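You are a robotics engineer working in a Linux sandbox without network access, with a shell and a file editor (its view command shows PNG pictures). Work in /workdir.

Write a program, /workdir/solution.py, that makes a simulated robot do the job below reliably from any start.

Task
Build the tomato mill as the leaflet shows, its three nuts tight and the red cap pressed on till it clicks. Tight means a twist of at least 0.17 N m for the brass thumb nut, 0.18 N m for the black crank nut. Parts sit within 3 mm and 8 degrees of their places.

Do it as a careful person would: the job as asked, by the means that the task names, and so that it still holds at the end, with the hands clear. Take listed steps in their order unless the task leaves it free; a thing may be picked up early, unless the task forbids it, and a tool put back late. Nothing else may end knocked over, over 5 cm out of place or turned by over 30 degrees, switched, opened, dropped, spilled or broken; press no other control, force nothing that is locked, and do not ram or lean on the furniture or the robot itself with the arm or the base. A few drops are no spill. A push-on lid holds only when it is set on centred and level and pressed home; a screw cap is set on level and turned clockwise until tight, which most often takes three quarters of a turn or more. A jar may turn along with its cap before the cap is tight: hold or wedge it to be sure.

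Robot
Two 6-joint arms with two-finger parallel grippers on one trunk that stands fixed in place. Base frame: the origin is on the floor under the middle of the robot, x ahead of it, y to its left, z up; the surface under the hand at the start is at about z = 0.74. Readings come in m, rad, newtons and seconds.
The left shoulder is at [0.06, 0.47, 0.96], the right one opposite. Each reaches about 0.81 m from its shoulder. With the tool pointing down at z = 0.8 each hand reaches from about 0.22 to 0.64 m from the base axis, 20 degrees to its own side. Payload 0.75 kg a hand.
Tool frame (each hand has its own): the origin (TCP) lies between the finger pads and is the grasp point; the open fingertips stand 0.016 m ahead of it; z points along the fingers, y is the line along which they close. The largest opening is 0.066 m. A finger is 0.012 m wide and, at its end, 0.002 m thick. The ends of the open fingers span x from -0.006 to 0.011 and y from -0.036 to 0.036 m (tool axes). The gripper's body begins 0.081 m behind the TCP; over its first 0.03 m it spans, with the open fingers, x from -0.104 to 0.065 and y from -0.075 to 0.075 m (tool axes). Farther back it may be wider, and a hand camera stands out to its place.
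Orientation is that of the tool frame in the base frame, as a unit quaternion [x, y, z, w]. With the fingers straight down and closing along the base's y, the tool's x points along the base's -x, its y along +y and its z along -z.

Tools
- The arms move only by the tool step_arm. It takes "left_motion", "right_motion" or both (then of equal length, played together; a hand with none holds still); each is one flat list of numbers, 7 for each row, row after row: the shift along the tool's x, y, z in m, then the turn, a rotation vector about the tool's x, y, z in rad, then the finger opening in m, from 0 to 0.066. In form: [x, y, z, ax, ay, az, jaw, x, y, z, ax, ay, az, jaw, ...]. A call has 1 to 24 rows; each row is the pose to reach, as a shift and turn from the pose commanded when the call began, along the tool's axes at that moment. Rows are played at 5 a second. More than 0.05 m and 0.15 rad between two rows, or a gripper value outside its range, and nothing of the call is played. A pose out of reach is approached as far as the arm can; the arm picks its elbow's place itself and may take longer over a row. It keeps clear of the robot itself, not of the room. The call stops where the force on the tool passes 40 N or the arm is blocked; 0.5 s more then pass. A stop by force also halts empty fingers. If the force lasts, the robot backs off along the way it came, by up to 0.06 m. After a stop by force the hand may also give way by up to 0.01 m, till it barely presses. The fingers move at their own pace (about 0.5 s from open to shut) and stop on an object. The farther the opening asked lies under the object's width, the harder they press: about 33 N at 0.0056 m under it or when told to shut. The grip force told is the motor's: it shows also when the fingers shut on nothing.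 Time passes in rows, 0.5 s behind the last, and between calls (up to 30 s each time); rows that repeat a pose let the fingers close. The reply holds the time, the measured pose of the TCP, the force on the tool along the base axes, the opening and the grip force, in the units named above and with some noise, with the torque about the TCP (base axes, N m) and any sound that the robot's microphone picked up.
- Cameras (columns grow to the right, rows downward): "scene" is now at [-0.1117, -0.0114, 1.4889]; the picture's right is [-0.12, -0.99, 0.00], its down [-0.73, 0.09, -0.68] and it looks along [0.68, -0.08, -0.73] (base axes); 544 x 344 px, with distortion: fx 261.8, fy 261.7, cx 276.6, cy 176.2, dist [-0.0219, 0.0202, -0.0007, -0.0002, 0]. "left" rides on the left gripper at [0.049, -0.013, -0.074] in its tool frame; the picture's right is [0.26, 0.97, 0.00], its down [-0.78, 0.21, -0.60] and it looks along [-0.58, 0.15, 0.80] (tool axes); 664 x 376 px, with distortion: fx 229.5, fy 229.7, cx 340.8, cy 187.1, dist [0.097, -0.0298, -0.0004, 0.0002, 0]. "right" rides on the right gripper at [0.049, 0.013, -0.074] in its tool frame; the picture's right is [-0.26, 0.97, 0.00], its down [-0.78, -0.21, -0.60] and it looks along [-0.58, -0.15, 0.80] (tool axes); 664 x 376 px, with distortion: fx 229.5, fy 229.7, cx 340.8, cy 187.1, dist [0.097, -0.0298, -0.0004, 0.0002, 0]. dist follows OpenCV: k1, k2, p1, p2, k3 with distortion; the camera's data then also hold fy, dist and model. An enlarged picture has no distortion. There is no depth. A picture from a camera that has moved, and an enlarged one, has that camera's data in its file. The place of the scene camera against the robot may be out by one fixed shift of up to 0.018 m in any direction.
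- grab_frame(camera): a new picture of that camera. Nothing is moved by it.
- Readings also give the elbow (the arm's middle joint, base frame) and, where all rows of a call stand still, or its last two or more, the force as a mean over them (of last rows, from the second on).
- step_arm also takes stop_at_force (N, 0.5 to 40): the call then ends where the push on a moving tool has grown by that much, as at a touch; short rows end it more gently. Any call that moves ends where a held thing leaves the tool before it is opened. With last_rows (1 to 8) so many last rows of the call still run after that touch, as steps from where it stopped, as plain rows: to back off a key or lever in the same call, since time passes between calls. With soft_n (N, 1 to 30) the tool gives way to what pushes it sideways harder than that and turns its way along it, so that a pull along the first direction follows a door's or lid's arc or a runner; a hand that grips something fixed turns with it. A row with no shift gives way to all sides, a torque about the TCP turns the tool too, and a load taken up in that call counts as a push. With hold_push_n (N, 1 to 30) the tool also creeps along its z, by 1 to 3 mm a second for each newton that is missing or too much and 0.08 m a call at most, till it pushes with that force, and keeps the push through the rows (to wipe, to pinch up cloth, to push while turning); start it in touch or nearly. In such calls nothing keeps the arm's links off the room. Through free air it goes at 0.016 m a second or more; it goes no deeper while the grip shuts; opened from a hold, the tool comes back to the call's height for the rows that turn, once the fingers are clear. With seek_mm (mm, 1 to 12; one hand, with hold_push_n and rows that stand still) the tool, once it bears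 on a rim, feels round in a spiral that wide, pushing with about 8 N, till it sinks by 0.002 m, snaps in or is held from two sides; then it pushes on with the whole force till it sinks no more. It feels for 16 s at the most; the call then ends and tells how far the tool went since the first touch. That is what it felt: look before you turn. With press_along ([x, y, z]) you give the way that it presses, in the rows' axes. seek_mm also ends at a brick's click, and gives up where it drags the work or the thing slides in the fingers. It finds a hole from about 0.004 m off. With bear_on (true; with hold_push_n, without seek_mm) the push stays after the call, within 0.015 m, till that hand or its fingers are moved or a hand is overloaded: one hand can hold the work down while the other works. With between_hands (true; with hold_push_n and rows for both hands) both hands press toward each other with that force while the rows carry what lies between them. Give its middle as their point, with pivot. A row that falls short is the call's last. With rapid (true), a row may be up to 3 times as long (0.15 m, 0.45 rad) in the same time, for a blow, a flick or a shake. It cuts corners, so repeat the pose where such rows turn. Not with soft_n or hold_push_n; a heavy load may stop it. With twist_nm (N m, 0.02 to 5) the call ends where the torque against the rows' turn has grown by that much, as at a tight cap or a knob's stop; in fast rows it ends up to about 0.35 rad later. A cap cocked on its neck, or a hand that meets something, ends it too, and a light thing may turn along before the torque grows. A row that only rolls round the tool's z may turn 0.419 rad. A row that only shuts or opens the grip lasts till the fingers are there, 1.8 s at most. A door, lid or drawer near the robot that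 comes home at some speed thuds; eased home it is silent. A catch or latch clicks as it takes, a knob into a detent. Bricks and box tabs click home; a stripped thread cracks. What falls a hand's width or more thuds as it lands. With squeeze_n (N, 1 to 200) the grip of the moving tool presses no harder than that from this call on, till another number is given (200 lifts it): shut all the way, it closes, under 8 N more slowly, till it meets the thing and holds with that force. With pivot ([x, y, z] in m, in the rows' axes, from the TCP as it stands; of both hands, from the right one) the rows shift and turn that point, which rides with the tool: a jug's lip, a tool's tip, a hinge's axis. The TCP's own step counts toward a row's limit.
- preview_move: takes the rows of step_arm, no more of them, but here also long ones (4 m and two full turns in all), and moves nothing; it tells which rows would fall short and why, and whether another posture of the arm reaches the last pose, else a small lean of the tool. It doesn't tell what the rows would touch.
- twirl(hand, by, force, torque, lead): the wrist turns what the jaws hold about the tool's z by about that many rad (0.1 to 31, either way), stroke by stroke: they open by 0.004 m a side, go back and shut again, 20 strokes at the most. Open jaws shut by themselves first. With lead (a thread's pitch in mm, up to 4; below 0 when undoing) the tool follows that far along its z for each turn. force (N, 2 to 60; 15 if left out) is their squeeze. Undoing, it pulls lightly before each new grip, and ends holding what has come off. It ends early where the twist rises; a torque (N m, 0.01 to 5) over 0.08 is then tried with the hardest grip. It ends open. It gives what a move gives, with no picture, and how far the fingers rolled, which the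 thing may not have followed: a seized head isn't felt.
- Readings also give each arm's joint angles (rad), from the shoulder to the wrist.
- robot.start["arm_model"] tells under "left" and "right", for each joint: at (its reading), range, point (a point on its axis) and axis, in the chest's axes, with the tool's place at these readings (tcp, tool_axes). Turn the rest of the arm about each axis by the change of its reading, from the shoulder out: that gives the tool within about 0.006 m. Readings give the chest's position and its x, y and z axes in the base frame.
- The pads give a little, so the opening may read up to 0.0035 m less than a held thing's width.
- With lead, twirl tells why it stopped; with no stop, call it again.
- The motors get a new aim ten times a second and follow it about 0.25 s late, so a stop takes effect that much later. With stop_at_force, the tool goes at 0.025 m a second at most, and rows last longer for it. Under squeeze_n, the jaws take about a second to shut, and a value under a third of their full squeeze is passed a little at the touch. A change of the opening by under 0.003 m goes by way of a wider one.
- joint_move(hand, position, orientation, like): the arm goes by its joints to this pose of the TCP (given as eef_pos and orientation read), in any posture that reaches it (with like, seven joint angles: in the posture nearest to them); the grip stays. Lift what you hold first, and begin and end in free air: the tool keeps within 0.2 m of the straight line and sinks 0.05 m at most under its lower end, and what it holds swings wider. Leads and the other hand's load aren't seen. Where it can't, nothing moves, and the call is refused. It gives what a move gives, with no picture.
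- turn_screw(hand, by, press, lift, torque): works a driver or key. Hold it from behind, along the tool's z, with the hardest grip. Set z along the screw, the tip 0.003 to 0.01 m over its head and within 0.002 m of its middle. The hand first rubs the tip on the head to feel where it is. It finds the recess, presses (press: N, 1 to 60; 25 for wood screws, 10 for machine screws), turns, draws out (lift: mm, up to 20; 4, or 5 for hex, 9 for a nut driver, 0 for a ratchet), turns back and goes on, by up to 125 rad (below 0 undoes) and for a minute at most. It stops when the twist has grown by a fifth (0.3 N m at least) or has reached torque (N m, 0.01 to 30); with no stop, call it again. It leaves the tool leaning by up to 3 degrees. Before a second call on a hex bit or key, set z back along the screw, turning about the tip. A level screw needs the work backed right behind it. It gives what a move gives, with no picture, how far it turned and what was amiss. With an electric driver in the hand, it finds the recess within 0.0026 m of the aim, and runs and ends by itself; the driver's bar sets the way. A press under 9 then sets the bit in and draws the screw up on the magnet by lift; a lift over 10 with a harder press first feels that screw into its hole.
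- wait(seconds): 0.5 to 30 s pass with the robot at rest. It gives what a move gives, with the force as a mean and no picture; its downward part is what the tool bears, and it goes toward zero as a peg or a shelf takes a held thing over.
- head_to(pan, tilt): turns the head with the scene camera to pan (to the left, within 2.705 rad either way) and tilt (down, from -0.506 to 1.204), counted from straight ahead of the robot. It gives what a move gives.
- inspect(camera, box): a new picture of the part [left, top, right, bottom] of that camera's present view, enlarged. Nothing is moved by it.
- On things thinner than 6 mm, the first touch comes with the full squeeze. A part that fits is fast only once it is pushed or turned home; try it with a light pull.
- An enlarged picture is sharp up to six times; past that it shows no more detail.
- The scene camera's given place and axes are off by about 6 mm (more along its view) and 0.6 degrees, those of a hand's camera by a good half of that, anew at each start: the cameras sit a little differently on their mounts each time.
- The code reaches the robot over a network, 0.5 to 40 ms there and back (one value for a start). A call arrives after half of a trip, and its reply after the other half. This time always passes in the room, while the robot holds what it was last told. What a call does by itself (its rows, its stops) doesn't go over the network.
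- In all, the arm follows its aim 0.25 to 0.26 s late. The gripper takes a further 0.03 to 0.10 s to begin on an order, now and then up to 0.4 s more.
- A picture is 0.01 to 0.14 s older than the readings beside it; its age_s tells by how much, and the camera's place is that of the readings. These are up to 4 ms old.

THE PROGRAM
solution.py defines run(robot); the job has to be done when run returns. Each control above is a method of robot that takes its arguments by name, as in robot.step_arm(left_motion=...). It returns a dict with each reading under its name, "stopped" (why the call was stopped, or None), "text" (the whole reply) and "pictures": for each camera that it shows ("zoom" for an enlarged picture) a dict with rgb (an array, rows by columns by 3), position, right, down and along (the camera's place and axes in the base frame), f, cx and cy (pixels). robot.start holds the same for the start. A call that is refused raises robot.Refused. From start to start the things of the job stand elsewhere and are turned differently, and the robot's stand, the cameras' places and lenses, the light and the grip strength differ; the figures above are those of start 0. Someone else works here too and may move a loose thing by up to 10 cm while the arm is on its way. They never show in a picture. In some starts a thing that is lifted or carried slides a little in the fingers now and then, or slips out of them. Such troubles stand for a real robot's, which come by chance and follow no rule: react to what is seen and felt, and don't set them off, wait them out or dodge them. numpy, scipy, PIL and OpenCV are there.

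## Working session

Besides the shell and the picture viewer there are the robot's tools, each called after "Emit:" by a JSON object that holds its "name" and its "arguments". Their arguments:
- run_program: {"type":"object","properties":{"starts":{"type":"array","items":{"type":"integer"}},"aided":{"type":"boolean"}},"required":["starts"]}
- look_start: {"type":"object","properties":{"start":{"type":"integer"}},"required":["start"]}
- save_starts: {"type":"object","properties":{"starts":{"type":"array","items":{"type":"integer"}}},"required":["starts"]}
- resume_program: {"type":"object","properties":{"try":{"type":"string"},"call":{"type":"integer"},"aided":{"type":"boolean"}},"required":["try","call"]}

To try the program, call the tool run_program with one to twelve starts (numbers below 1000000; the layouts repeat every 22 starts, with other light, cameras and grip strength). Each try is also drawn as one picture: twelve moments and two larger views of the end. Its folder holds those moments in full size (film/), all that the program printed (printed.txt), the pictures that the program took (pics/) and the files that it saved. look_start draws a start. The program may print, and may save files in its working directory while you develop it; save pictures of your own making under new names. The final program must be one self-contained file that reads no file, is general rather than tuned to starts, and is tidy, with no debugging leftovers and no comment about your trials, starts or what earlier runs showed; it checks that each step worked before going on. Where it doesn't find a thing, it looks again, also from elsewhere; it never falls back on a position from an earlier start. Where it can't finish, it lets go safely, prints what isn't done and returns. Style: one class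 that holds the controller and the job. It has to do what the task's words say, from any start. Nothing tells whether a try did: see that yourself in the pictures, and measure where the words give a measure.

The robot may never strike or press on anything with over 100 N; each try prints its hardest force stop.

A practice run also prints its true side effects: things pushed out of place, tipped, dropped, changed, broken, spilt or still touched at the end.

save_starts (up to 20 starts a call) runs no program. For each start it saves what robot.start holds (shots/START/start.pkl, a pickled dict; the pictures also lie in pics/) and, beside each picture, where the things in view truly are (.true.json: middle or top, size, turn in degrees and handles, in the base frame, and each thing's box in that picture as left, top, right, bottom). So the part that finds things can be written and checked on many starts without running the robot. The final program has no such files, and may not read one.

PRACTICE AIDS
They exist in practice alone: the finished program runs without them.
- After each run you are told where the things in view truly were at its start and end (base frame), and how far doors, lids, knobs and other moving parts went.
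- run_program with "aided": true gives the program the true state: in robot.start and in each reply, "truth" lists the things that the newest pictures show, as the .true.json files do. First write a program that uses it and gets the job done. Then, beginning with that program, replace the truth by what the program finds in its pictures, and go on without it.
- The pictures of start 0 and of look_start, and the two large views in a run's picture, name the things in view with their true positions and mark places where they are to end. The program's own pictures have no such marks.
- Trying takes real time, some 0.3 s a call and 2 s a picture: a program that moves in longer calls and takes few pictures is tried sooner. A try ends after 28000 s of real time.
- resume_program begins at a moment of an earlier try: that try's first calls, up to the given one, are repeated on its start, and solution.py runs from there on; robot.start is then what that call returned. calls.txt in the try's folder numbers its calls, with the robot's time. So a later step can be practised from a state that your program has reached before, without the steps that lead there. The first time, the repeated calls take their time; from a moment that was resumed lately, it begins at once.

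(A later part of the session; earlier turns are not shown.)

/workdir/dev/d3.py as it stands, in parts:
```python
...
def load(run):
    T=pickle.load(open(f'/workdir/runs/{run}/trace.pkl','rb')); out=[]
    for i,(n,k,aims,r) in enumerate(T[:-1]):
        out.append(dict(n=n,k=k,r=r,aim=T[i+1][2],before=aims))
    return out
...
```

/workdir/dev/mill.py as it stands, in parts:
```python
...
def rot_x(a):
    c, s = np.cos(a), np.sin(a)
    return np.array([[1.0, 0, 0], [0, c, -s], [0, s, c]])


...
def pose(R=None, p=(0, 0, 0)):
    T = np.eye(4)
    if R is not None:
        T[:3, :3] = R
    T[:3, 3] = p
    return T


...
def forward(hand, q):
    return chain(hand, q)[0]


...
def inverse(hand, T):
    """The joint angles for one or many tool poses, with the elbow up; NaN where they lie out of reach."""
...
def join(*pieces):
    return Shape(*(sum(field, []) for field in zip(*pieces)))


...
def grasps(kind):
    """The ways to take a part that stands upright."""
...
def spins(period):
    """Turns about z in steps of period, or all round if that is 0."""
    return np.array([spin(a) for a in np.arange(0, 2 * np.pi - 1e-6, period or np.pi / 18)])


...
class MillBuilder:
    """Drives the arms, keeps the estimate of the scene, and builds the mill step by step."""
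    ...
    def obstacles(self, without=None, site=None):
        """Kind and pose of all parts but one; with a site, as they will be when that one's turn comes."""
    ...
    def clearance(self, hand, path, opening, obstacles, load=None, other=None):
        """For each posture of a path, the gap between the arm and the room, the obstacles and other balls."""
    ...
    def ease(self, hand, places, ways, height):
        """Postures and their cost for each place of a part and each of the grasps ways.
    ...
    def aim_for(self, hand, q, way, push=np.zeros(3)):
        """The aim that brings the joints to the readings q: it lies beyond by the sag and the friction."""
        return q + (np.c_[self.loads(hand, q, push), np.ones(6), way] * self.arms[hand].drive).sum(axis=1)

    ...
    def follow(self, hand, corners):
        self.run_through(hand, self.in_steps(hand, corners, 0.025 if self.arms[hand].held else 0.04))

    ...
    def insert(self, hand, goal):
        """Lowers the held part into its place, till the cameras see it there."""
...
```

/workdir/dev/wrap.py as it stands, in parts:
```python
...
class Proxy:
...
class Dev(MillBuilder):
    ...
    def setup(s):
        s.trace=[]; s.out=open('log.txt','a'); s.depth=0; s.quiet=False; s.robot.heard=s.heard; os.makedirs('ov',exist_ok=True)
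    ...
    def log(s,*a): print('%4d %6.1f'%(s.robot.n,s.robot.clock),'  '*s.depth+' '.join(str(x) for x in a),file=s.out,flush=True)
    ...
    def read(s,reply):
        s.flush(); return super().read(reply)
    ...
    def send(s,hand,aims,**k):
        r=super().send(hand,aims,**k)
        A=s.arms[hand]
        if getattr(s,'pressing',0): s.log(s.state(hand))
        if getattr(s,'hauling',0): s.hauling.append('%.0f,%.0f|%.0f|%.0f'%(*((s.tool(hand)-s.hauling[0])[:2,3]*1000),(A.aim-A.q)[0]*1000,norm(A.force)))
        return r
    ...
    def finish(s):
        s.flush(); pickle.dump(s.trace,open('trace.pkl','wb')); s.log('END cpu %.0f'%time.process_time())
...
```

```bash
cd /workdir; cat > solution.py <<'E'
import sys; sys.path.insert(0,'/workdir/dev')
from wrap import *
class Exp(Dev):
    def jm(s,hand,aim):
        a=s.arms[hand]; T=forward(hand,aim); a.aim=aim
        return s.read(s.robot.joint_move(hand=hand,position=T[:3,3].tolist(),orientation=Rotation.from_matrix(T[:3,:3]).as_quat().tolist(),like=np.insert(a.aim,2,0).tolist()))
def run(robot):
    m=Exp(Proxy(robot)); m.setup(); h='right'; a=m.arms[h]
    m.follow('left',[m.arms['left'].q,PARKED])
    for q in (np.array([0.6,0.2,1.7,0,1.24,0.3]),np.array([1.0,0.0,1.9,-0.34,0.7,-0.97])):
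        m.follow(h,[a.q,q]); m.jm(h,a.aim)
        for mode in ('step','jm'):
            for name,d in (('q3',np.eye(6)[3]*.002),('q4',np.eye(6)[4]*.002),('q5',np.eye(6)[5]*.002),('q0',np.eye(6)[0]*.002),('q2',np.eye(6)[2]*.002),('rx',None)):
                out=[]; q0=a.q; a0=a.aim
                for i in range(20):
                    aim=a.aim+d if d is not None else inverse(h,forward(h,a.aim)@pose(rot_x(0.002)))
                    m.send(h,[aim]) if mode=='step' else m.jm(h,aim)
                    out.append(a.q-q0)
                out=np.array(out)*1000
                m.log(mode,name,'asked',((a.aim-a0)*1000).round())
                for j in range(6):
                    if np.abs(out[:,j]).max()>1.5: m.log('   j%d'%j,' '.join('%.0f'%v for v in out[:,j]))
    m.finish()
E
```

```text
(no output)
```

Emit:
{"name": "run_program", "arguments": {"starts": [0]}}

```text
start 0: the program ran to its end; ended at 367 s after 485 calls; force stops 0; side effects: none; picture: runs/025_start0/film.png
truly, at the start (base frame, m): tomato mill stand middle [0.459, -0.091, 0.819], turned -96.0 degrees; sauce bowl middle [0.392, 0.136, 0.766], turned -88.0 degrees; mill hopper middle [0.367, -0.386, 0.773], turned -83.0 degrees; sieve disc middle [0.417, 0.336, 0.75], turned 123.0 degrees; mill rotor middle [0.618, 0.056, 0.786], turned -159.0 degrees; mill bridge middle [0.332, -0.085, 0.745], turned -96.0 degrees; mill crank middle [0.628, -0.112, 0.767], turned -90.0 degrees; wooden grip middle [0.267, -0.139, 0.758], turned -94.0 degrees; brass thumb nut middle [0.287, 0.172, 0.746], turned 144.0 degrees; brass thumb nut middle [0.612, -0.241, 0.746], turned -87.0 degrees; black crank nut middle [0.619, -0.397, 0.747], turned 97.0 degrees; red grip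 cap middle [0.532, -0.341, 0.747], turned 61.0 degrees
truly, at the end (base frame, m): tomato mill stand middle [0.459, -0.091, 0.819], turned -96.0 degrees; sauce bowl middle [0.392, 0.136, 0.766], turned -88.0 degrees; mill hopper middle [0.367, -0.386, 0.773], turned -83.0 degrees; sieve disc middle [0.417, 0.336, 0.75], turned 123.0 degrees; mill rotor middle [0.618, 0.056, 0.786], turned -159.0 degrees; mill bridge middle [0.332, -0.085, 0.745], turned -96.0 degrees; mill crank middle [0.628, -0.112, 0.767], turned -90.0 degrees; wooden grip middle [0.267, -0.139, 0.758], turned -94.0 degrees; brass thumb nut middle [0.287, 0.172, 0.746], turned 144.0 degrees; black crank nut middle [0.619, -0.397, 0.747], turned 97.0 degrees
```

```bash
cd /workdir; ./lg 025_start0 | cut -c1-150
```

```text
23  step q3 asked [ 0. 0. 0. 40. 0. 0.]
23  j1 1 1 2 2 2 2 2 2 2 3 3 2 3 3 3 3 3 3 3 3
23  j2 1 1 2 1 2 3 3 3 3 3 3 3 3 3 3 4 4 4 4 4
23  j3 -1 -1 -1 -1 -1 -1 10 10 10 10 10 17 17 17 23 23 23 28 28 28
23  j4 0 -0 -1 1 -0 -0 -1 -0 0 0 0 -1 1 1 -0 -1 -1 -4 -3 -3
43  step q4 asked [ 0. 0. 0. 0. 40. 0.]
43  j0 -0 1 1 1 1 1 1 0 1 1 1 2 1 1 1 1 1 1 1 1
43  j1 0 1 2 2 2 2 1 2 2 2 2 2 2 2 3 3 3 2 2 3
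43  j2 0 0 0 -0 0 0 -0 -0 0 1 0 0 1 0 -0 0 1 2 2 1
43  j3 0 3 4 4 4 5 4 4 4 4 3 3 5 4 4 4 4 4 4 4
43  j4 1 9 10 10 11 11 14 15 17 17 21 21 24 25 29 29 32 32 36 37
63  step q5 asked [ 0. 0. 0. 0. 0. 40.]
63  j3 0 0 -0 -0 -0 -0 6 6 6 2 2 2 2 2 2 5 3 3 2 3
63  j4 0 -0 4 4 4 4 4 5 5 4 4 4 4 4 4 7 6 6 6 1
63  j5 0 0 5 5 5 5 5 5 5 21 22 22 22 22 22 26 30 30 30 33
83  step q0 asked [40. 0. 0. 0. 0. 0.]
83  j0 0 0 0 3 3 5 6 8 9 10 14 18 20 20 20 22 29 29 31 31
83  j2 -0 -0 -0 -0 0 1 1 1 0 0 1 2 1 1 1 2 2 2 2 2
83  j3 -0 -0 -0 -0 -0 -0 0 0 5 4 3 0 1 4 4 4 -0 1 0 0
83  j4 7 7 7 -0 -0 0 0 1 2 2 1 1 3 3 3 3 4 -0 0 0
83  j5 4 8 8 7 7 7 6 5 7 6 6 7 9 6 6 6 8 8 7 7
103  step q2 asked [ 0. 0. 40. 0. 0. 0.]
103  j0 3 2 3 3 3 3 3 4 4 4 4 4 3 4 4 4 4 5 5 5
103  j2 0 1 1 1 3 5 9 14 14 17 18 19 19 23 25 24 31 31 31 31
103  j3 -0 1 0 -0 -0 -1 -1 -2 -1 -1 -1 -1 -1 -1 -1 -1 -1 -1 -2 3
103  j4 -0 4 5 2 1 1 -0 -2 1 -0 -0 -1 -0 -1 -0 -0 -1 -0 -0 6
123  step rx asked [ 19. 9. -12. -38. 17. 30.]
123  j0 -0 0 0 -0 1 1 2 2 2 2 10 10 10 10 10 10 11 12 12 15
123  j1 -0 -0 -0 -0 -0 -0 1 1 1 1 1 1 1 1 1 1 5 5 5 6
123  j2 0 1 1 2 2 2 2 2 2 2 1 1 1 1 1 1 2 1 0 0
123  j3 -0 0 0 -5 -9 -9 -10 -15 -15 -15 -23 -24 -24 -24 -24 -24 -28 -28 -28 -34
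123  j4 -0 -1 1 1 2 2 3 1 2 2 4 4 4 4 4 4 13 14 14 15
123  j5 -0 0 -1 -1 -2 -2 -2 1 1 1 14 14 14 14 14 14 19 19 19 19
143  jm q3 asked [ 0. 0. 0. 40. 0. 0.]
143  j0 0 0 0 0 0 0 0 0 1 1 1 1 1 2 2 2 2 2 2 2
143  j1 0 -0 0 1 0 0 1 0 1 1 1 1 1 1 1 1 1 2 1 1
143  j2 -0 -0 -1 -1 -1 -1 -2 -2 -2 -3 -3 -3 -3 -3 -3 -4 -3 -4 -4 -4
143  j3 -4 -4 0 0 0 6 6 6 11 11 15 16 16 20 20 25 25 25 28 29
143  j4 -0 -0 -0 0 0 1 1 1 2 2 1 1 1 1 1 2 2 2 2 2
143  j5 4 4 4 4 4 4 4 4 5 5 4 4 4 5 5 5 5 5 5 5
163  jm q4 asked [ 0. 0. 0. 0. 40. 0.]
163  j3 -0 1 1 1 1 1 1 5 5 5 5 6 6 6 5 5 5 5 5 4
163  j4 1 1 -0 -0 5 5 5 17 17 17 17 17 21 21 26 26 30 31 31 36
183  jm q5 asked [ 0. 0. 0. 0. 0. 40.]
183  j4 0 -0 6 6 2 1 1 1 1 1 7 7 1 1 1 1 1 1 6 -0
183  j5 0 0 6 6 8 9 9 9 9 9 21 21 25 25 25 25 25 25 38 39
203  jm q0 asked [40. 0. 0. 0. 0. 0.]
203  j0 0 0 0 0 1 6 9 11 12 13 14 18 18 27 27 27 27 29 32 32
203  j2 -0 -0 0 1 1 0 0 0 0 1 0 1 1 1 1 1 1 0 2 2
203  j3 -0 -0 2 4 4 3 -0 -0 2 2 3 4 4 -1 -1 2 2 3 3 3
203  j5 1 1 3 3 2 3 2 3 3 3 3 3 3 5 5 3 3 3 4 4
223  jm q2 asked [ 0. 0. 40. 0. 0. 0.]
223  j0 1 2 3 3 3 3 3 3 4 3 3 4 4 4 4 4 4 4 4 4
223  j2 -1 -1 -0 -0 4 6 6 11 12 14 14 17 19 24 24 26 27 31 31 34
223  j4 6 5 4 4 -0 -2 -0 -2 0 -1 0 -2 -2 -2 -1 -0 -0 -2 -0 -2
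223  j5 -1 -1 -1 -1 -1 -1 -1 -1 -0 -1 -1 -1 -1 -1 -2 -0 -1 -1 -2 -1
243  jm rx asked [ 18. 10. -14. -34. 19. 26.]
243  j0 0 0 0 1 1 1 4 4 5 5 7 7 7 10 12 13 13 13 13 13
243  j1 -0 -0 0 0 0 0 0 0 0 3 4 4 4 5 5 5 5 5 5 5
243  j2 1 0 -0 -1 -1 -1 -0 -0 -0 -0 -0 -1 -1 -2 -2 -2 -3 -4 -4 -5
243  j3 0 -4 -4 -4 -4 -4 -11 -10 -11 -15 -15 -14 -15 -20 -24 -24 -24 -24 -28 -28
243  j4 -1 7 9 9 9 9 7 9 9 18 19 19 18 21 21 21 21 21 21 21
243  j5 0 4 4 4 4 4 5 5 4 7 10 10 10 11 16 16 16 16 19 20
265  step q3 asked [ 0. 0. 0. 40. 0. 0.]
265  j0 0 0 0 1 1 1 1 1 1 1 1 1 2 2 2 2 3 3 3 2
265  j1 -0 -0 -1 -1 -1 -1 -1 -1 -2 -2 -2 -2 -2 -2 -2 -3 -3 -3 -3 -2
265  j2 0 0 0 1 1 1 1 1 1 1 2 2 2 2 2 2 2 2 2 2
265  j3 0 0 6 6 6 6 14 14 15 15 15 14 18 18 18 32 32 32 32 35
265  j4 0 0 -1 -1 -1 -1 -0 -0 2 2 2 2 -3 -3 -3 1 1 1 2 4
265  j5 0 0 -2 -2 -2 -2 -5 -5 -5 -5 -5 -3 -3 -2 -2 -2 -1 -1 -1 -2
285  step q4 asked [ 0. 0. 0. 0. 40. 0.]
285  j1 -0 -0 -0 -0 -1 -1 -1 -1 -1 -1 -2 -2 -2 -2 -2 -1 -2 -2 -2 -2
285  j4 0 0 -1 -1 -1 9 9 9 9 9 19 19 19 19 19 28 29 29 29 37
285  j5 -0 -0 0 0 0 -0 -0 -0 -0 -0 1 1 1 1 1 2 1 1 1 2
305  step q5 asked [ 0. 0. 0. 0. 0. 40.]
305  j1 -0 -0 -0 -1 -1 -2 -2 -2 -2 -2 -2 -2 -2 -2 -2 -2 -2 -2 -3 -2
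305  j3 0 0 0 7 7 7 6 6 6 6 5 5 5 5 6 6 6 6 4 4
305  j4 1 1 1 -7 -7 -7 -7 -7 -7 -7 -7 -7 -7 -7 -6 -6 -6 -5 -6 -6
305  j5 1 1 0 -1 -1 -1 7 7 7 7 13 15 15 15 21 21 21 21 29 29
325  step q0 asked [40. 0. 0. 0. 0. 0.]
325  j0 0 -0 3 3 4 6 8 8 12 14 15 19 20 20 25 25 29 32 32 34
325  j1 0 -0 -0 -0 0 -0 -0 -1 -1 -1 -1 -1 -1 -1 -1 -1 -1 -2 -1 -2
325  j3 -2 -4 -6 -1 -1 -1 2 2 -1 1 1 1 2 4 2 1 -2 -4 -2 -2
325  j4 0 0 1 -1 -1 -1 6 -2 -2 4 4 5 5 4 4 3 6 4 0 1
325  j5 5 7 12 11 11 12 12 6 6 6 6 7 7 6 7 7 7 7 7 7
345  step q2 asked [ 0. 0. 40. 0. 0. 0.]
345  j0 0 2 2 2 2 2 2 2 2 2 2 2 2 2 3 3 2 3 3 3
345  j2 -0 -1 2 2 3 7 11 10 12 12 19 24 24 25 25 26 31 33 33 33
345  j3 0 0 -0 -0 -0 6 5 3 -1 -1 -1 -3 5 5 5 4 4 0 -0 -2
345  j4 4 4 -3 -3 -5 -0 -7 2 0 -1 -6 -9 -2 2 -0 -3 -7 -3 -1 -2
345  j5 -0 -1 -1 -1 -1 -2 -4 -4 -1 -1 -0 2 -1 -4 -5 -5 -5 -4 -4 -4
365  step rx asked [ 9. -14. 31. -51. -45. 50.]
365  j1 0 0 0 0 -0 0 0 -1 -1 -0 -1 -1 -1 -1 -2 -2 -1 -2 -2 -2
365  j2 0 3 3 4 9 10 10 16 17 17 18 18 19 19 19 25 24 28 28 29
365  j3 -0 -0 -0 -0 0 0 0 -13 -13 -14 -14 -14 -24 -26 -26 -25 -32 -33 -33 -33
365  j4 -0 -1 -1 -1 -13 -12 -12 -20 -21 -21 -21 -21 -23 -23 -24 -33 -36 -39 -39 -40
365  j5 -0 0 0 0 -0 0 0 11 12 12 12 12 23 22 22 29 30 29 29 29
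385  jm q3 asked [ 0. 0. 0. 40. 0. 0.]
385  j0 3 5 7 8 8 9 9 11 11 11 11 11 11 11 12 12 12 12 12 12
385  j1 -3 -3 -3 -4 -4 -5 -5 -5 -5 -5 -5 -5 -6 -6 -6 -6 -7 -6 -6 -6
385  j2 3 4 4 6 6 7 7 7 7 7 7 8 8 8 9 8 8 8 8 8
385  j3 -2 -3 -10 -10 -10 -10 -10 -1 2 2 2 2 2 2 14 14 14 16 16 16
385  j4 0 -0 -2 -2 -2 -3 -3 -0 -1 -1 -1 -0 -0 -0 4 4 4 -2 -2 -2
385  j5 5 7 29 29 28 31 31 33 29 29 29 29 29 30 30 30 30 31 33 33
405  jm q4 asked [ 0. 0. 0. 0. 40. 0.]
405  j1 -0 -0 -0 -0 -0 -0 -1 -1 -1 -1 -2 -2 -2 -2 -2 -2 -2 -2 -3 -3
405  j2 0 1 1 1 1 1 2 1 1 0 1 2 2 2 3 2 2 2 3 3
405  j3 -0 0 11 12 12 12 12 14 14 14 14 3 3 3 2 2 2 2 2 14
405  j4 0 -1 9 10 9 9 9 20 20 20 20 26 25 25 24 34 34 34 33 43
405  j5 -0 1 -3 -3 -3 -5 -5 -5 -5 -7 -6 -3 -3 -3 -3 -2 -2 -2 -2 -9
425  jm q5 asked [ 0. 0. 0. 0. 0. 40.]
425  j2 -1 -1 -1 -1 -1 -1 -2 -2 -2 -2 -2 -2 -1 -2 -2 -2 -2 -2 -2 -2
425  j3 0 -0 -0 -2 -2 -1 -1 -1 -4 -4 -4 -4 -4 -5 -5 -5 -7 -9 -9 -9
425  j4 1 1 1 3 5 5 6 6 -1 -1 -2 -2 -3 -1 -1 -1 -2 -2 -2 -2
425  j5 0 -0 -0 7 7 8 8 8 20 20 20 20 25 28 28 28 35 37 37 37
445  jm q0 asked [40. 0. 0. 0. 0. 0.]
445  j0 -0 -0 2 6 5 9 9 10 12 16 20 20 23 25 27 29 30 32 33 34
445  j1 -0 -1 -1 -2 -1 -2 -1 -1 -2 -1 -2 -2 -2 -2 -2 -3 -3 -3 -3 -3
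445  j2 0 1 1 2 1 2 2 1 2 1 2 2 2 2 3 3 2 2 3 2
445  j3 -1 -2 -5 -7 -5 -6 9 9 2 -2 -5 -2 -4 -2 -3 -2 -2 -3 -3 2
445  j4 0 -1 -1 0 -4 -4 1 3 0 0 0 3 4 0 -1 3 0 -0 3 -4
445  j5 5 8 12 16 15 15 5 5 8 13 17 17 16 16 17 17 17 16 17 10
465  jm q2 asked [ 0. 0. 40. 0. 0. 0.]
465  j0 0 1 0 1 1 1 1 1 1 1 1 2 2 3 2 2 3 3 3 3
465  j1 -0 -0 -1 -0 -0 -0 -1 -1 -1 -1 -0 -1 -1 -1 -2 -1 -1 -1 -1 -1
465  j2 1 1 3 7 8 11 11 11 13 16 20 21 21 21 22 26 30 31 31 35
465  j3 -0 -1 -1 -2 3 3 3 3 1 2 0 -6 -6 3 4 5 5 -1 -2 -2
465  j4 -0 -0 -0 -4 -2 -3 3 3 -0 -2 -3 6 7 7 4 2 -2 4 5 2
465  j5 0 -1 -1 -0 -0 -0 -1 -1 -0 -1 -2 2 2 -2 -6 -5 -5 -5 -2 -2
485  jm rx asked [ 11. -13. 29. -56. -41. 56.]
485  j0 0 0 0 0 0 0 0 1 2 2 2 5 6 7 7 7 7 9 9 9
485  j1 -0 -0 -0 -0 -0 -0 -0 -0 -0 -0 -0 -1 -1 -1 -1 -1 -2 -3 -2 -3
485  j2 1 1 1 1 2 7 7 13 14 14 13 16 17 17 17 18 18 27 27 27
485  j3 -1 -1 -0 -0 -0 -4 -4 -16 -17 -17 -17 -33 -35 -35 -35 -35 -35 -51 -46 -46
485  j4 -0 0 0 0 0 -9 -9 -19 -19 -19 -19 -22 -23 -23 -23 -23 -23 -37 -37 -37
485  j5 1 1 1 1 1 9 8 14 13 14 13 31 33 33 33 33 33 54 52 52
485  END cpu 2
```

```bash
cd /workdir; cat > solution.py <<'E'
import sys; sys.path.insert(0,'/workdir/dev')
from wrap import *
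def run(robot):
    m=Dev(Proxy(robot)); m.setup(); h='right'; a=m.arms[h]; rng=np.random.default_rng(0); e5=np.eye(6)[5]; e1=np.eye(6)[1]
    m.follow('left',[m.arms['left'].q,PARKED])
    for q in (np.array([0.6,0.2,1.7,0,1.24,0.3]),np.array([1.0,0.0,1.9,-0.34,0.7,-0.97])):
        m.follow(h,[a.q,q]); T=forward(h,m.aim_for(h,a.q,np.zeros(6))); a.aim=base=inverse(h,T)
        m.read(robot.joint_move(hand=h,position=T[:3,3].tolist(),orientation=Rotation.from_matrix(T[:3,:3]).as_quat().tolist()))
        for name,ks in (('plain',[0]),('roll1',[.026*e5,0]),('roll3',[.026*e5,-.026*e5,.026*e5,0]),('roll1big',[.06*e5,0]),('q1',[.007*e1,-.007*e1,.007*e1,0]),('rest3',[0,0,0,0])):
            L=[];W=[];B=[]
            for i in range(32):
                aim=base+np.r_[0,0,0,rng.uniform(-.009,.009,3)]; q0=a.q; W.append(aim-a.q)
                m.send(h,[aim+k for k in ks]); L.append(aim-a.q); B.append(a.q-q0)
            L,W,B=np.array(L)*1000,np.array(W)*1000,np.array(B)*1000
            out=[]
            for j in (3,4,5):
                A=np.c_[np.ones(len(L)),np.clip((W[:,j]-np.median(W[:,j]))/3,-1,1)]; c=np.linalg.lstsq(A,L[:,j],rcond=None)[0]
                out.append('j%d const %.1f fr %.1f rms %.1f'%(j,*c,np.std(L[:,j]-A@c)))
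            m.log('%-9s'%name,' | '.join(out),'big moved',B[:,:3].std(0).round(1),B[:,:3].sum(0).round(1))
    m.finish()
E
```

```text
(no output)
```

Emit:
{"name": "run_program", "arguments": {"starts": [0]}}

```text
start 0: the program ran to its end; ended at 440 s after 389 calls; force stops 0; side effects: none; picture: runs/026_start0/film.png
truly, at the start (base frame, m): tomato mill stand middle [0.459, -0.091, 0.819], turned -96.0 degrees; sauce bowl middle [0.392, 0.136, 0.766], turned -88.0 degrees; mill hopper middle [0.367, -0.386, 0.773], turned -83.0 degrees; sieve disc middle [0.417, 0.336, 0.75], turned 123.0 degrees; mill rotor middle [0.618, 0.056, 0.786], turned -159.0 degrees; mill bridge middle [0.332, -0.085, 0.745], turned -96.0 degrees; mill crank middle [0.628, -0.112, 0.767], turned -90.0 degrees; wooden grip middle [0.267, -0.139, 0.758], turned -94.0 degrees; brass thumb nut middle [0.287, 0.172, 0.746], turned 144.0 degrees; brass thumb nut middle [0.612, -0.241, 0.746], turned -87.0 degrees; black crank nut middle [0.619, -0.397, 0.747], turned 97.0 degrees; red grip cap middle [0.532, -0.341, 0.747], turned 61.0 degrees
truly, at the end (base frame, m): tomato mill stand middle [0.459, -0.091, 0.819], turned -96.0 degrees; sauce bowl middle [0.392, 0.136, 0.766], turned -88.0 degrees; mill hopper middle [0.367, -0.386, 0.773], turned -83.0 degrees; sieve disc middle [0.417, 0.336, 0.75], turned 123.0 degrees; mill rotor middle [0.618, 0.056, 0.786], turned -159.0 degrees; mill bridge middle [0.332, -0.085, 0.745], turned -96.0 degrees; mill crank middle [0.628, -0.112, 0.767], turned -90.0 degrees; wooden grip middle [0.267, -0.139, 0.758], turned -94.0 degrees; brass thumb nut middle [0.287, 0.172, 0.746], turned 144.0 degrees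; red grip cap middle [0.532, -0.341, 0.747], turned 61.0 degrees
```

```bash
cd /workdir; ./lg 026_start0 | cut -c1-190
```

```text
34  plain j3 const 0.6 fr 2.3 rms 1.6 | j4 const -2.2 fr 2.0 rms 2.5 | j5 const -0.4 fr 5.0 rms 2.3 big moved [0.3 0.3 0.6] [1.1 2.1 3.4]
66  roll1 j3 const 0.4 fr 0.8 rms 1.9 | j4 const 1.0 fr 1.7 rms 2.7 | j5 const -7.5 fr 0.1 rms 2.4 big moved [0.5 0.3 0.5] [0.6 1.1 1.6]
98  roll3 j3 const 1.1 fr 0.1 rms 1.9 | j4 const 1.3 fr 0.9 rms 2.8 | j5 const -6.2 fr -0.4 rms 2.2 big moved [0.3 0.3 0.3] [-0.5 0.7 1.2]
130  roll1big j3 const 0.6 fr 1.4 rms 1.8 | j4 const 0.2 fr 0.9 rms 2.6 | j5 const -7.2 fr -0.9 rms 3.0 big moved [0.3 0.4 0.5] [ 0.3 1.8 -2. ]
162  q1 j3 const 0.5 fr 0.6 rms 2.0 | j4 const 1.1 fr 0.3 rms 2.1 | j5 const -0.5 fr 2.9 rms 1.8 big moved [0.4 0.3 0.5] [-0.5 2.1 0.1]
194  rest3 j3 const 0.6 fr 2.3 rms 1.7 | j4 const 1.4 fr 1.5 rms 2.4 | j5 const -0.1 fr 4.4 rms 2.1 big moved [0.3 0.4 0.5] [ 0.3 -0.4 0.8]
227  plain j3 const 0.1 fr 2.8 rms 2.9 | j4 const -2.6 fr 2.5 rms 2.9 | j5 const -0.4 fr 4.5 rms 3.3 big moved [0.3 0.3 0.4] [ 0.6 -0.6 2.1]
259  roll1 j3 const 1.3 fr -0.5 rms 2.9 | j4 const -1.1 fr 0.9 rms 2.1 | j5 const -7.8 fr -0.7 rms 4.5 big moved [0.3 0.3 0.3] [ 0.4 0.9 -0.4]
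291  roll3 j3 const 0.5 fr 0.6 rms 2.2 | j4 const -1.5 fr 0.1 rms 2.1 | j5 const -7.4 fr 0.1 rms 2.4 big moved [0.3 0.4 0.4] [0.1 0.5 0.4]
323  roll1big j3 const 0.9 fr 1.2 rms 2.7 | j4 const 0.1 fr 1.2 rms 2.1 | j5 const -9.4 fr 1.7 rms 4.1 big moved [0.3 0.4 0.3] [-0.2 0.6 -0. ]
355  q1 j3 const 1.3 fr -1.1 rms 3.5 | j4 const -0.4 fr -0.3 rms 2.8 | j5 const -2.2 fr 1.8 rms 3.5 big moved [0.3 0.4 0.4] [-0.5 0.2 1.1]
387  rest3 j3 const -0.2 fr 1.2 rms 4.0 | j4 const -0.2 fr 1.5 rms 2.6 | j5 const 0.1 fr 4.0 rms 3.4 big moved [0.3 0.4 0.3] [-0.2 0.1 -0.8]
387  END cpu 2
```

```bash
cd /workdir; for s in 6 12 1; do echo == $s; grep -E 'HAUL|TROUBLE|Trouble' runs/023_start$s/log.txt | cut -c1-520; done; cat dev/ed.py
```

```text
== 6
  52   89.0       TROUBLE Astray the bowl is not where it was
 157  250.4     HAUL right [-65.  76.   0.] -0,0|46|14 -1,1|92|20 -4,4|94|19 -6,7|94|20 -15,10|89|20 -27,13|84|18 -29,14|93|19 -31,20|85|15 -36,23|89|18 -49,24|81|19 -53,28|83|14 -52,28|1|3
 182  277.7     HAUL right [-56.  83.  -0.] 0,0|56|15 -1,6|88|19 -1,11|89|20 -2,16|90|20 -3,17|95|20 -6,19|94|20 -6,19|94|19 -6,20|95|18 -13,23|85|20 -25,22|83|20 -25,24|90|15 -25,30|77|14 -25,30|-1|4
 209  306.9     HAUL right [-53.  85.  -0.] 0,2|48|14 1,13|75|15 1,21|84|15 1,26|86|18 0,28|94|18 -9,28|86|18 -9,29|92|16 -10,32|88|14 -14,32|88|16 -26,31|81|17 -27,35|83|14 -28,44|70|14 -28,44|-1|1
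 250  363.9     HAUL right [-51.  86.  -0.] 0,3|58|20 1,14|72|19 3,23|79|17 3,29|85|19 0,33|81|14 -8,31|85|18 -7,32|94|15 -8,35|83|17 -8,35|-0|3
 276  390.6     HAUL right [-57.  82.  -0.] 1,4|50|15 2,14|75|15 3,20|82|16 3,26|81|16 3,26|88|15 -4,24|85|17 -4,25|88|14 -4,26|88|18 -4,26|80|16 -14,23|81|16 -14,26|79|13 -14,32|73|16 -14,32|2|2
 295  414.1     HAUL right [-58.  82.  -0.] 1,5|55|18 2,15|74|18 3,22|79|20 1,32|70|13 0,34|86|19 -1,36|-6|4
 323  447.7     HAUL right [-58.  74.  -0.] -0,0|45|9 -1,1|89|15 -1,1|94|16 -1,1|93|14 -7,1|90|18 -16,-0|89|17 -16,0|90|15 -16,1|90|14 -19,1|88|19 -27,-1|86|18 -27,-0|89|14 -26,6|75|11 -24,11|76|14 -24,11|-0|3
== 12
 158  240.6     HAUL right [-59.  19.  -0.] -1,-0|38|15 -18,-0|55|15 -25,0|76|14 -29,0|83|14 -55,-2|55|14 -55,1|81|24 -53,19|75|17 -53,19|84|13 -53,19|10|2
 193  279.1     HAUL right [-34.   3.  -0.] -8,-4|23|15 -24,-10|54|16 -25,-10|86|18 -25,-10|95|17 -50,-10|75|16 -49,-8|73|25 -40,4|64|28 -35,9|53|26 -35,9|41|18 -35,9|30|10 -35,9|21|6 -35,9|11|8 -35,9|1|10 -35,8|-9|16 -36,8|-19|18 -37,6|-29|16 -38,6|-1|6
 489  660.6       TROUBLE Astray the grip is not between the fingers
== 1
 152  226.4     TROUBLE Trouble the right arm cannot reach [ 0.37 -0.03  0.79]
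 157  235.9     TROUBLE Astray the stand is not where it was
 193  283.9     TROUBLE Trouble the right arm cannot reach [ 0.44 -0.14  0.79]
 200  302.7     TROUBLE Astray the stand is not where it was
 246  359.5     HAUL left [-66.  19.   0.] -10,7|22|20 -28,17|36|21 -45,23|52|19 -57,26|72|20 -70,25|68|11 -78,21|49|13 -79,20|26|24 -79,16|3|29 -78,15|-22|27 -77,13|-44|28 -72,10|-59|17 -71,11|-73|16 -71,11|-88|15 -56,37|-50|18 -55,39|-16|7 -55,39|16|25 -56,27|40|23 -62,18|46|20 -62,18|-0|1
 316  448.8     TROUBLE Trouble the hopper does not show in the fingers
    raise Trouble('the %s does not show in the fingers' % part.name)
mill.Trouble: the hopper does not show in the fingers
 329  474.4     TROUBLE Trouble there is no way to bring the grip to the mill
    raise Trouble('there is no way to bring the %s to the mill' % part.name)
mill.Trouble: there is no way to bring the grip to the mill
def edit(p,*pairs):
    p='/workdir/src/'+p if '/' not in p else p
    s=open(p).read()
    for a,b in zip(pairs[::2],pairs[1::2]):
        assert s.count(a)==1,(p,s.count(a),a)
        s=s.replace(a,b)
    open(p,'w').write(s)
def between(p,a,b,new):
    """replace from the start of a up to (not including) b; b=None: to the end"""
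    p='/workdir/src/'+p if '/' not in p else p
    s=open(p).read(); i=s.index(a); j=len(s) if b is None else s.index(b,i+1)
    open(p,'w').write(s[:i]+new+s[j:])
```

```bash
cd /workdir; for f in $(grep -l -E 'left the tool|thud' runs/0*/log.txt); do echo == $f; grep -n -B4 -A3 -E '! .*(left the tool|thud)' $f | grep -v "joints allow a turn about the tool's z of\"\]$" | cut -c1-210 | grep -vE ' see |! +\[|! stops so far: [0-9]+ \[' | head -14; done 2>/dev/null | head -90; grep -h -o 'heard: [a-z ,]*' runs/0*/log.txt | sort | uniq -c
```

```text
== runs/022_start18/log.txt
773- 641  853.2       settle 8 [-0.   0.3 -0.1 -0.3 -0.1  0.1]
776- 643  856.3       TROUBLE Trouble the right arm was stopped: stopped in row 8 (right hand): the held thing left the tool; the commanded pose is now the measured one
777- 643  856.3 back_off left
== runs/022_start3/log.txt
840- 684  875.3       settle 4 [ 0.2  0.2 -0.   0.1 -0.2  0.1]
843- 686  878.1       TROUBLE Trouble the left arm was stopped: stopped in row 7 (left hand): the held thing left the tool; the commanded pose is now the measured one
844- 686  878.1 back_off right
== runs/022_start6/log.txt
975- 786 1079.2     ! right joints allow a turn about the tool's z of: [5.76, -0.349] / stops so far: 3 ["right joints allow a turn about the tool's z of", 'stops so far']
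976- 787 1080.1     ! right joints allow a turn about the tool's z of: [5.76, -0.349] / stops so far: 3 ["right joints allow a turn about the tool's z of", 'stops so far']
977- 788 1081.0     ! right joints allow a turn about the tool's z of: [5.76, -0.349] / stops so far: 3 ["right joints allow a turn about the tool's z of", 'stops so far']
978- 788 1081.0     settle 4 [ 0.4  0.7  0.5  0.1 -0.2  0.1]
979: 789 1085.0     ! right joints allow a turn about the tool's z of: [3.316, -2.618] / stops so far: 3 / stopped in row 8 (right hand): the held thing left the tool; the commanded pose is now the measured one
980- 789 1085.0     roll 2.38 {'twist_nm': 0.12, 'squeeze_n': 14} lag 0.000 twist -0.02  F [-5.5 -5.5 -1.6] w 0.0 ['off [-0.3 -0.3 -0.8] tilt 0.7 yaw -21.8']
981- 790 1085.9     ! right joints allow a turn about the tool's z of: [3.316, -2.618] / stops so far: 3 ["right joints allow a turn about the tool's z of", 'stops so far']
982- 791 1088.0     ! right joints allow a turn about the tool's z of: [5.76, -0.349] / stops so far: 3 ["right joints allow a turn about the tool's z of", 'stops so far']
--
1025- 824 1126.1       ! right joints allow a turn about the tool's z of: [3.142, -2.967] / stops so far: 3 ["right joints allow a turn about the tool's z of", 'stops so far']
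1026- 825 1127.0       ! right joints allow a turn about the tool's z of: [3.142, -2.967] / stops so far: 3 ["right joints allow a turn about the tool's z of", 'stops so far']
1027- 825 1127.0       settle 4 [-0.4  0.3  1.   0.2  0.1 -0. ]
1028- 826 1127.9       ! right joints allow a turn about the tool's z of: [3.142, -2.967] / stops so far: 3 ["right joints allow a turn about the tool's z of", 'stops so far']
1029: 827 1130.0       ! right joints allow a turn about the tool's z of: [3.142, -2.967] / stops so far: 3 / stopped in row 8 (right hand): the held thing left the tool; the commanded pose is now the measured 
      2 heard: pop 
      2 heard: snap 
```

```bash
cd /workdir/dev; cat pp.sh; cat p5.py | head -60; cat > u9.py <<'E'
import sys; sys.path.insert(0,'/workdir/dev')
from wrap import *
d,extra=pickle.load(open('/workdir/runs/023_start1/ck_0249_lay_out.pkl','rb'))
m=MillBuilder.__new__(MillBuilder); vars(m).update(d)
np.set_printoptions(suppress=True,linewidth=200,precision=3)
for p in m.parts.values(): print(p.name,p.pose[:3,3])
g=m.parts['grip']; ways=grasps('grip')
for hand in SIDE:
    print(hand,np.degrees(m.arms[hand].error[:6]),m.arms[hand].error[12:18]*1000)
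    places=g.pose@spins(0); paths,costs=m.ease(hand,places,ways,LIFT)
    for i,w in enumerate(ways):
        k=costs[:,i].argmin()
        if np.isfinite(costs[k,i]) or w.tilt>0.85: print(w.tilt,w.width,costs[k,i].round(1),[ (m.clearance(hand,paths[k,i][j:j+1],w.opening,m.obstacles(g))*1000).round(1) for j in range(3)] if np.isfinite(costs[k,i]) else np.nanmax(paths[:,i,:,2].min(1)) )
E
python u9.py 2>/dev/null
```

```text
export OMP_NUM_THREADS=1 OPENBLAS_NUM_THREADS=1
(python p1.py 0 1 2 3 4 5 6 7 8 9 > /tmp/a.txt 2>&1 & python p1.py 10 11 12 13 14 15 16 17 18 19 >/tmp/b.txt 2>&1; wait); cat /tmp/a.txt /tmp/b.txt
from p1 import *
for n,name in [(1,'grip'),(2,'cap')]:
  m=Sim(n); part=m.parts[name]; ways=grasps(part.kind); ob=m.obstacles(part); print(m.furniture[1].blocks[0].round(2))
  for h in SIDE:
    P=part.pose@np.array([spin(a) for a in np.arange(0,6.28,0.05)]); paths,costs=m.ease(h,P,ways,LIFT)
    for i,g in enumerate(ways):
        if g.tilt>0.65:
            mg=np.concatenate([paths[:,i]-JOINT_LOW,JOINT_HIGH-paths[:,i]],axis=-1).min(axis=(1,2)); mg=np.nan_to_num(mg,nan=-9); k=mg.argmax()
            print(h,g.tilt,'%.2f'%mg[k],paths[k,i].round(2).tolist(), m.clearance(h,paths[k,i],g.opening,ob) if mg[k]>-9 else '')
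m=Sim(1); part=m.parts['grip']; q=np.array([0.66, 1.22, 0.75, 0.02, 0.28, -0.02])
for k,T in m.obstacles(part): print(k,(T[:2,3]*1000).round(),'%.3f'%m.clearance('left',[q],0.043,[(k,T)])[0])
stand [ 0.368 -0.043  0.74 ]
bowl [0.403 0.129 0.74 ]
hopper [ 0.36  -0.405  0.74 ]
sieve [0.481 0.297 0.74 ]
rotor [0.553 0.118 0.74 ]
bridge [ 0.5   -0.598  0.74 ]
first brass nut [0.578 0.248 0.74 ]
second brass nut [ 0.353 -0.225  0.74 ]
crank [ 0.56  -0.372  0.74 ]
black nut [ 0.643 -0.512  0.74 ]
grip [0.65  0.019 0.74 ]
cap [ 0.632 -0.463  0.74 ]
left [ 0.204  0.22  -0.351 -1.041  0.207  0.886] [ 1.412  0.492  0.882 -0.225  0.181  0.293]
0.9 0.025 inf 0.7334219203335092
1.0 0.025 inf 0.8469511578011248
1.1 0.025 inf 0.9207059001671638
0.9 0.024 5.5 [array([-12.6]), array([-3.7]), array([2.4])]
1.0 0.024 6.4 [array([-15.4]), array([-13.9]), array([-8.9])]
1.1 0.024 5.6 [array([-27.2]), array([-20.4]), array([-15.3])]
right [-0.798  0.26  -0.293  2.584  0.131  0.89 ] [ 2.421 -1.178  0.112 -0.44   0.222  0.257]
0.9 0.025 inf nan
1.0 0.025 inf 0.5417056579854591
1.1 0.025 inf 0.6673112934113492
0.9 0.024 inf 0.36488782295853345
1.0 0.024 inf 0.6090872476138673
1.1 0.024 inf 0.7239655338373437
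```

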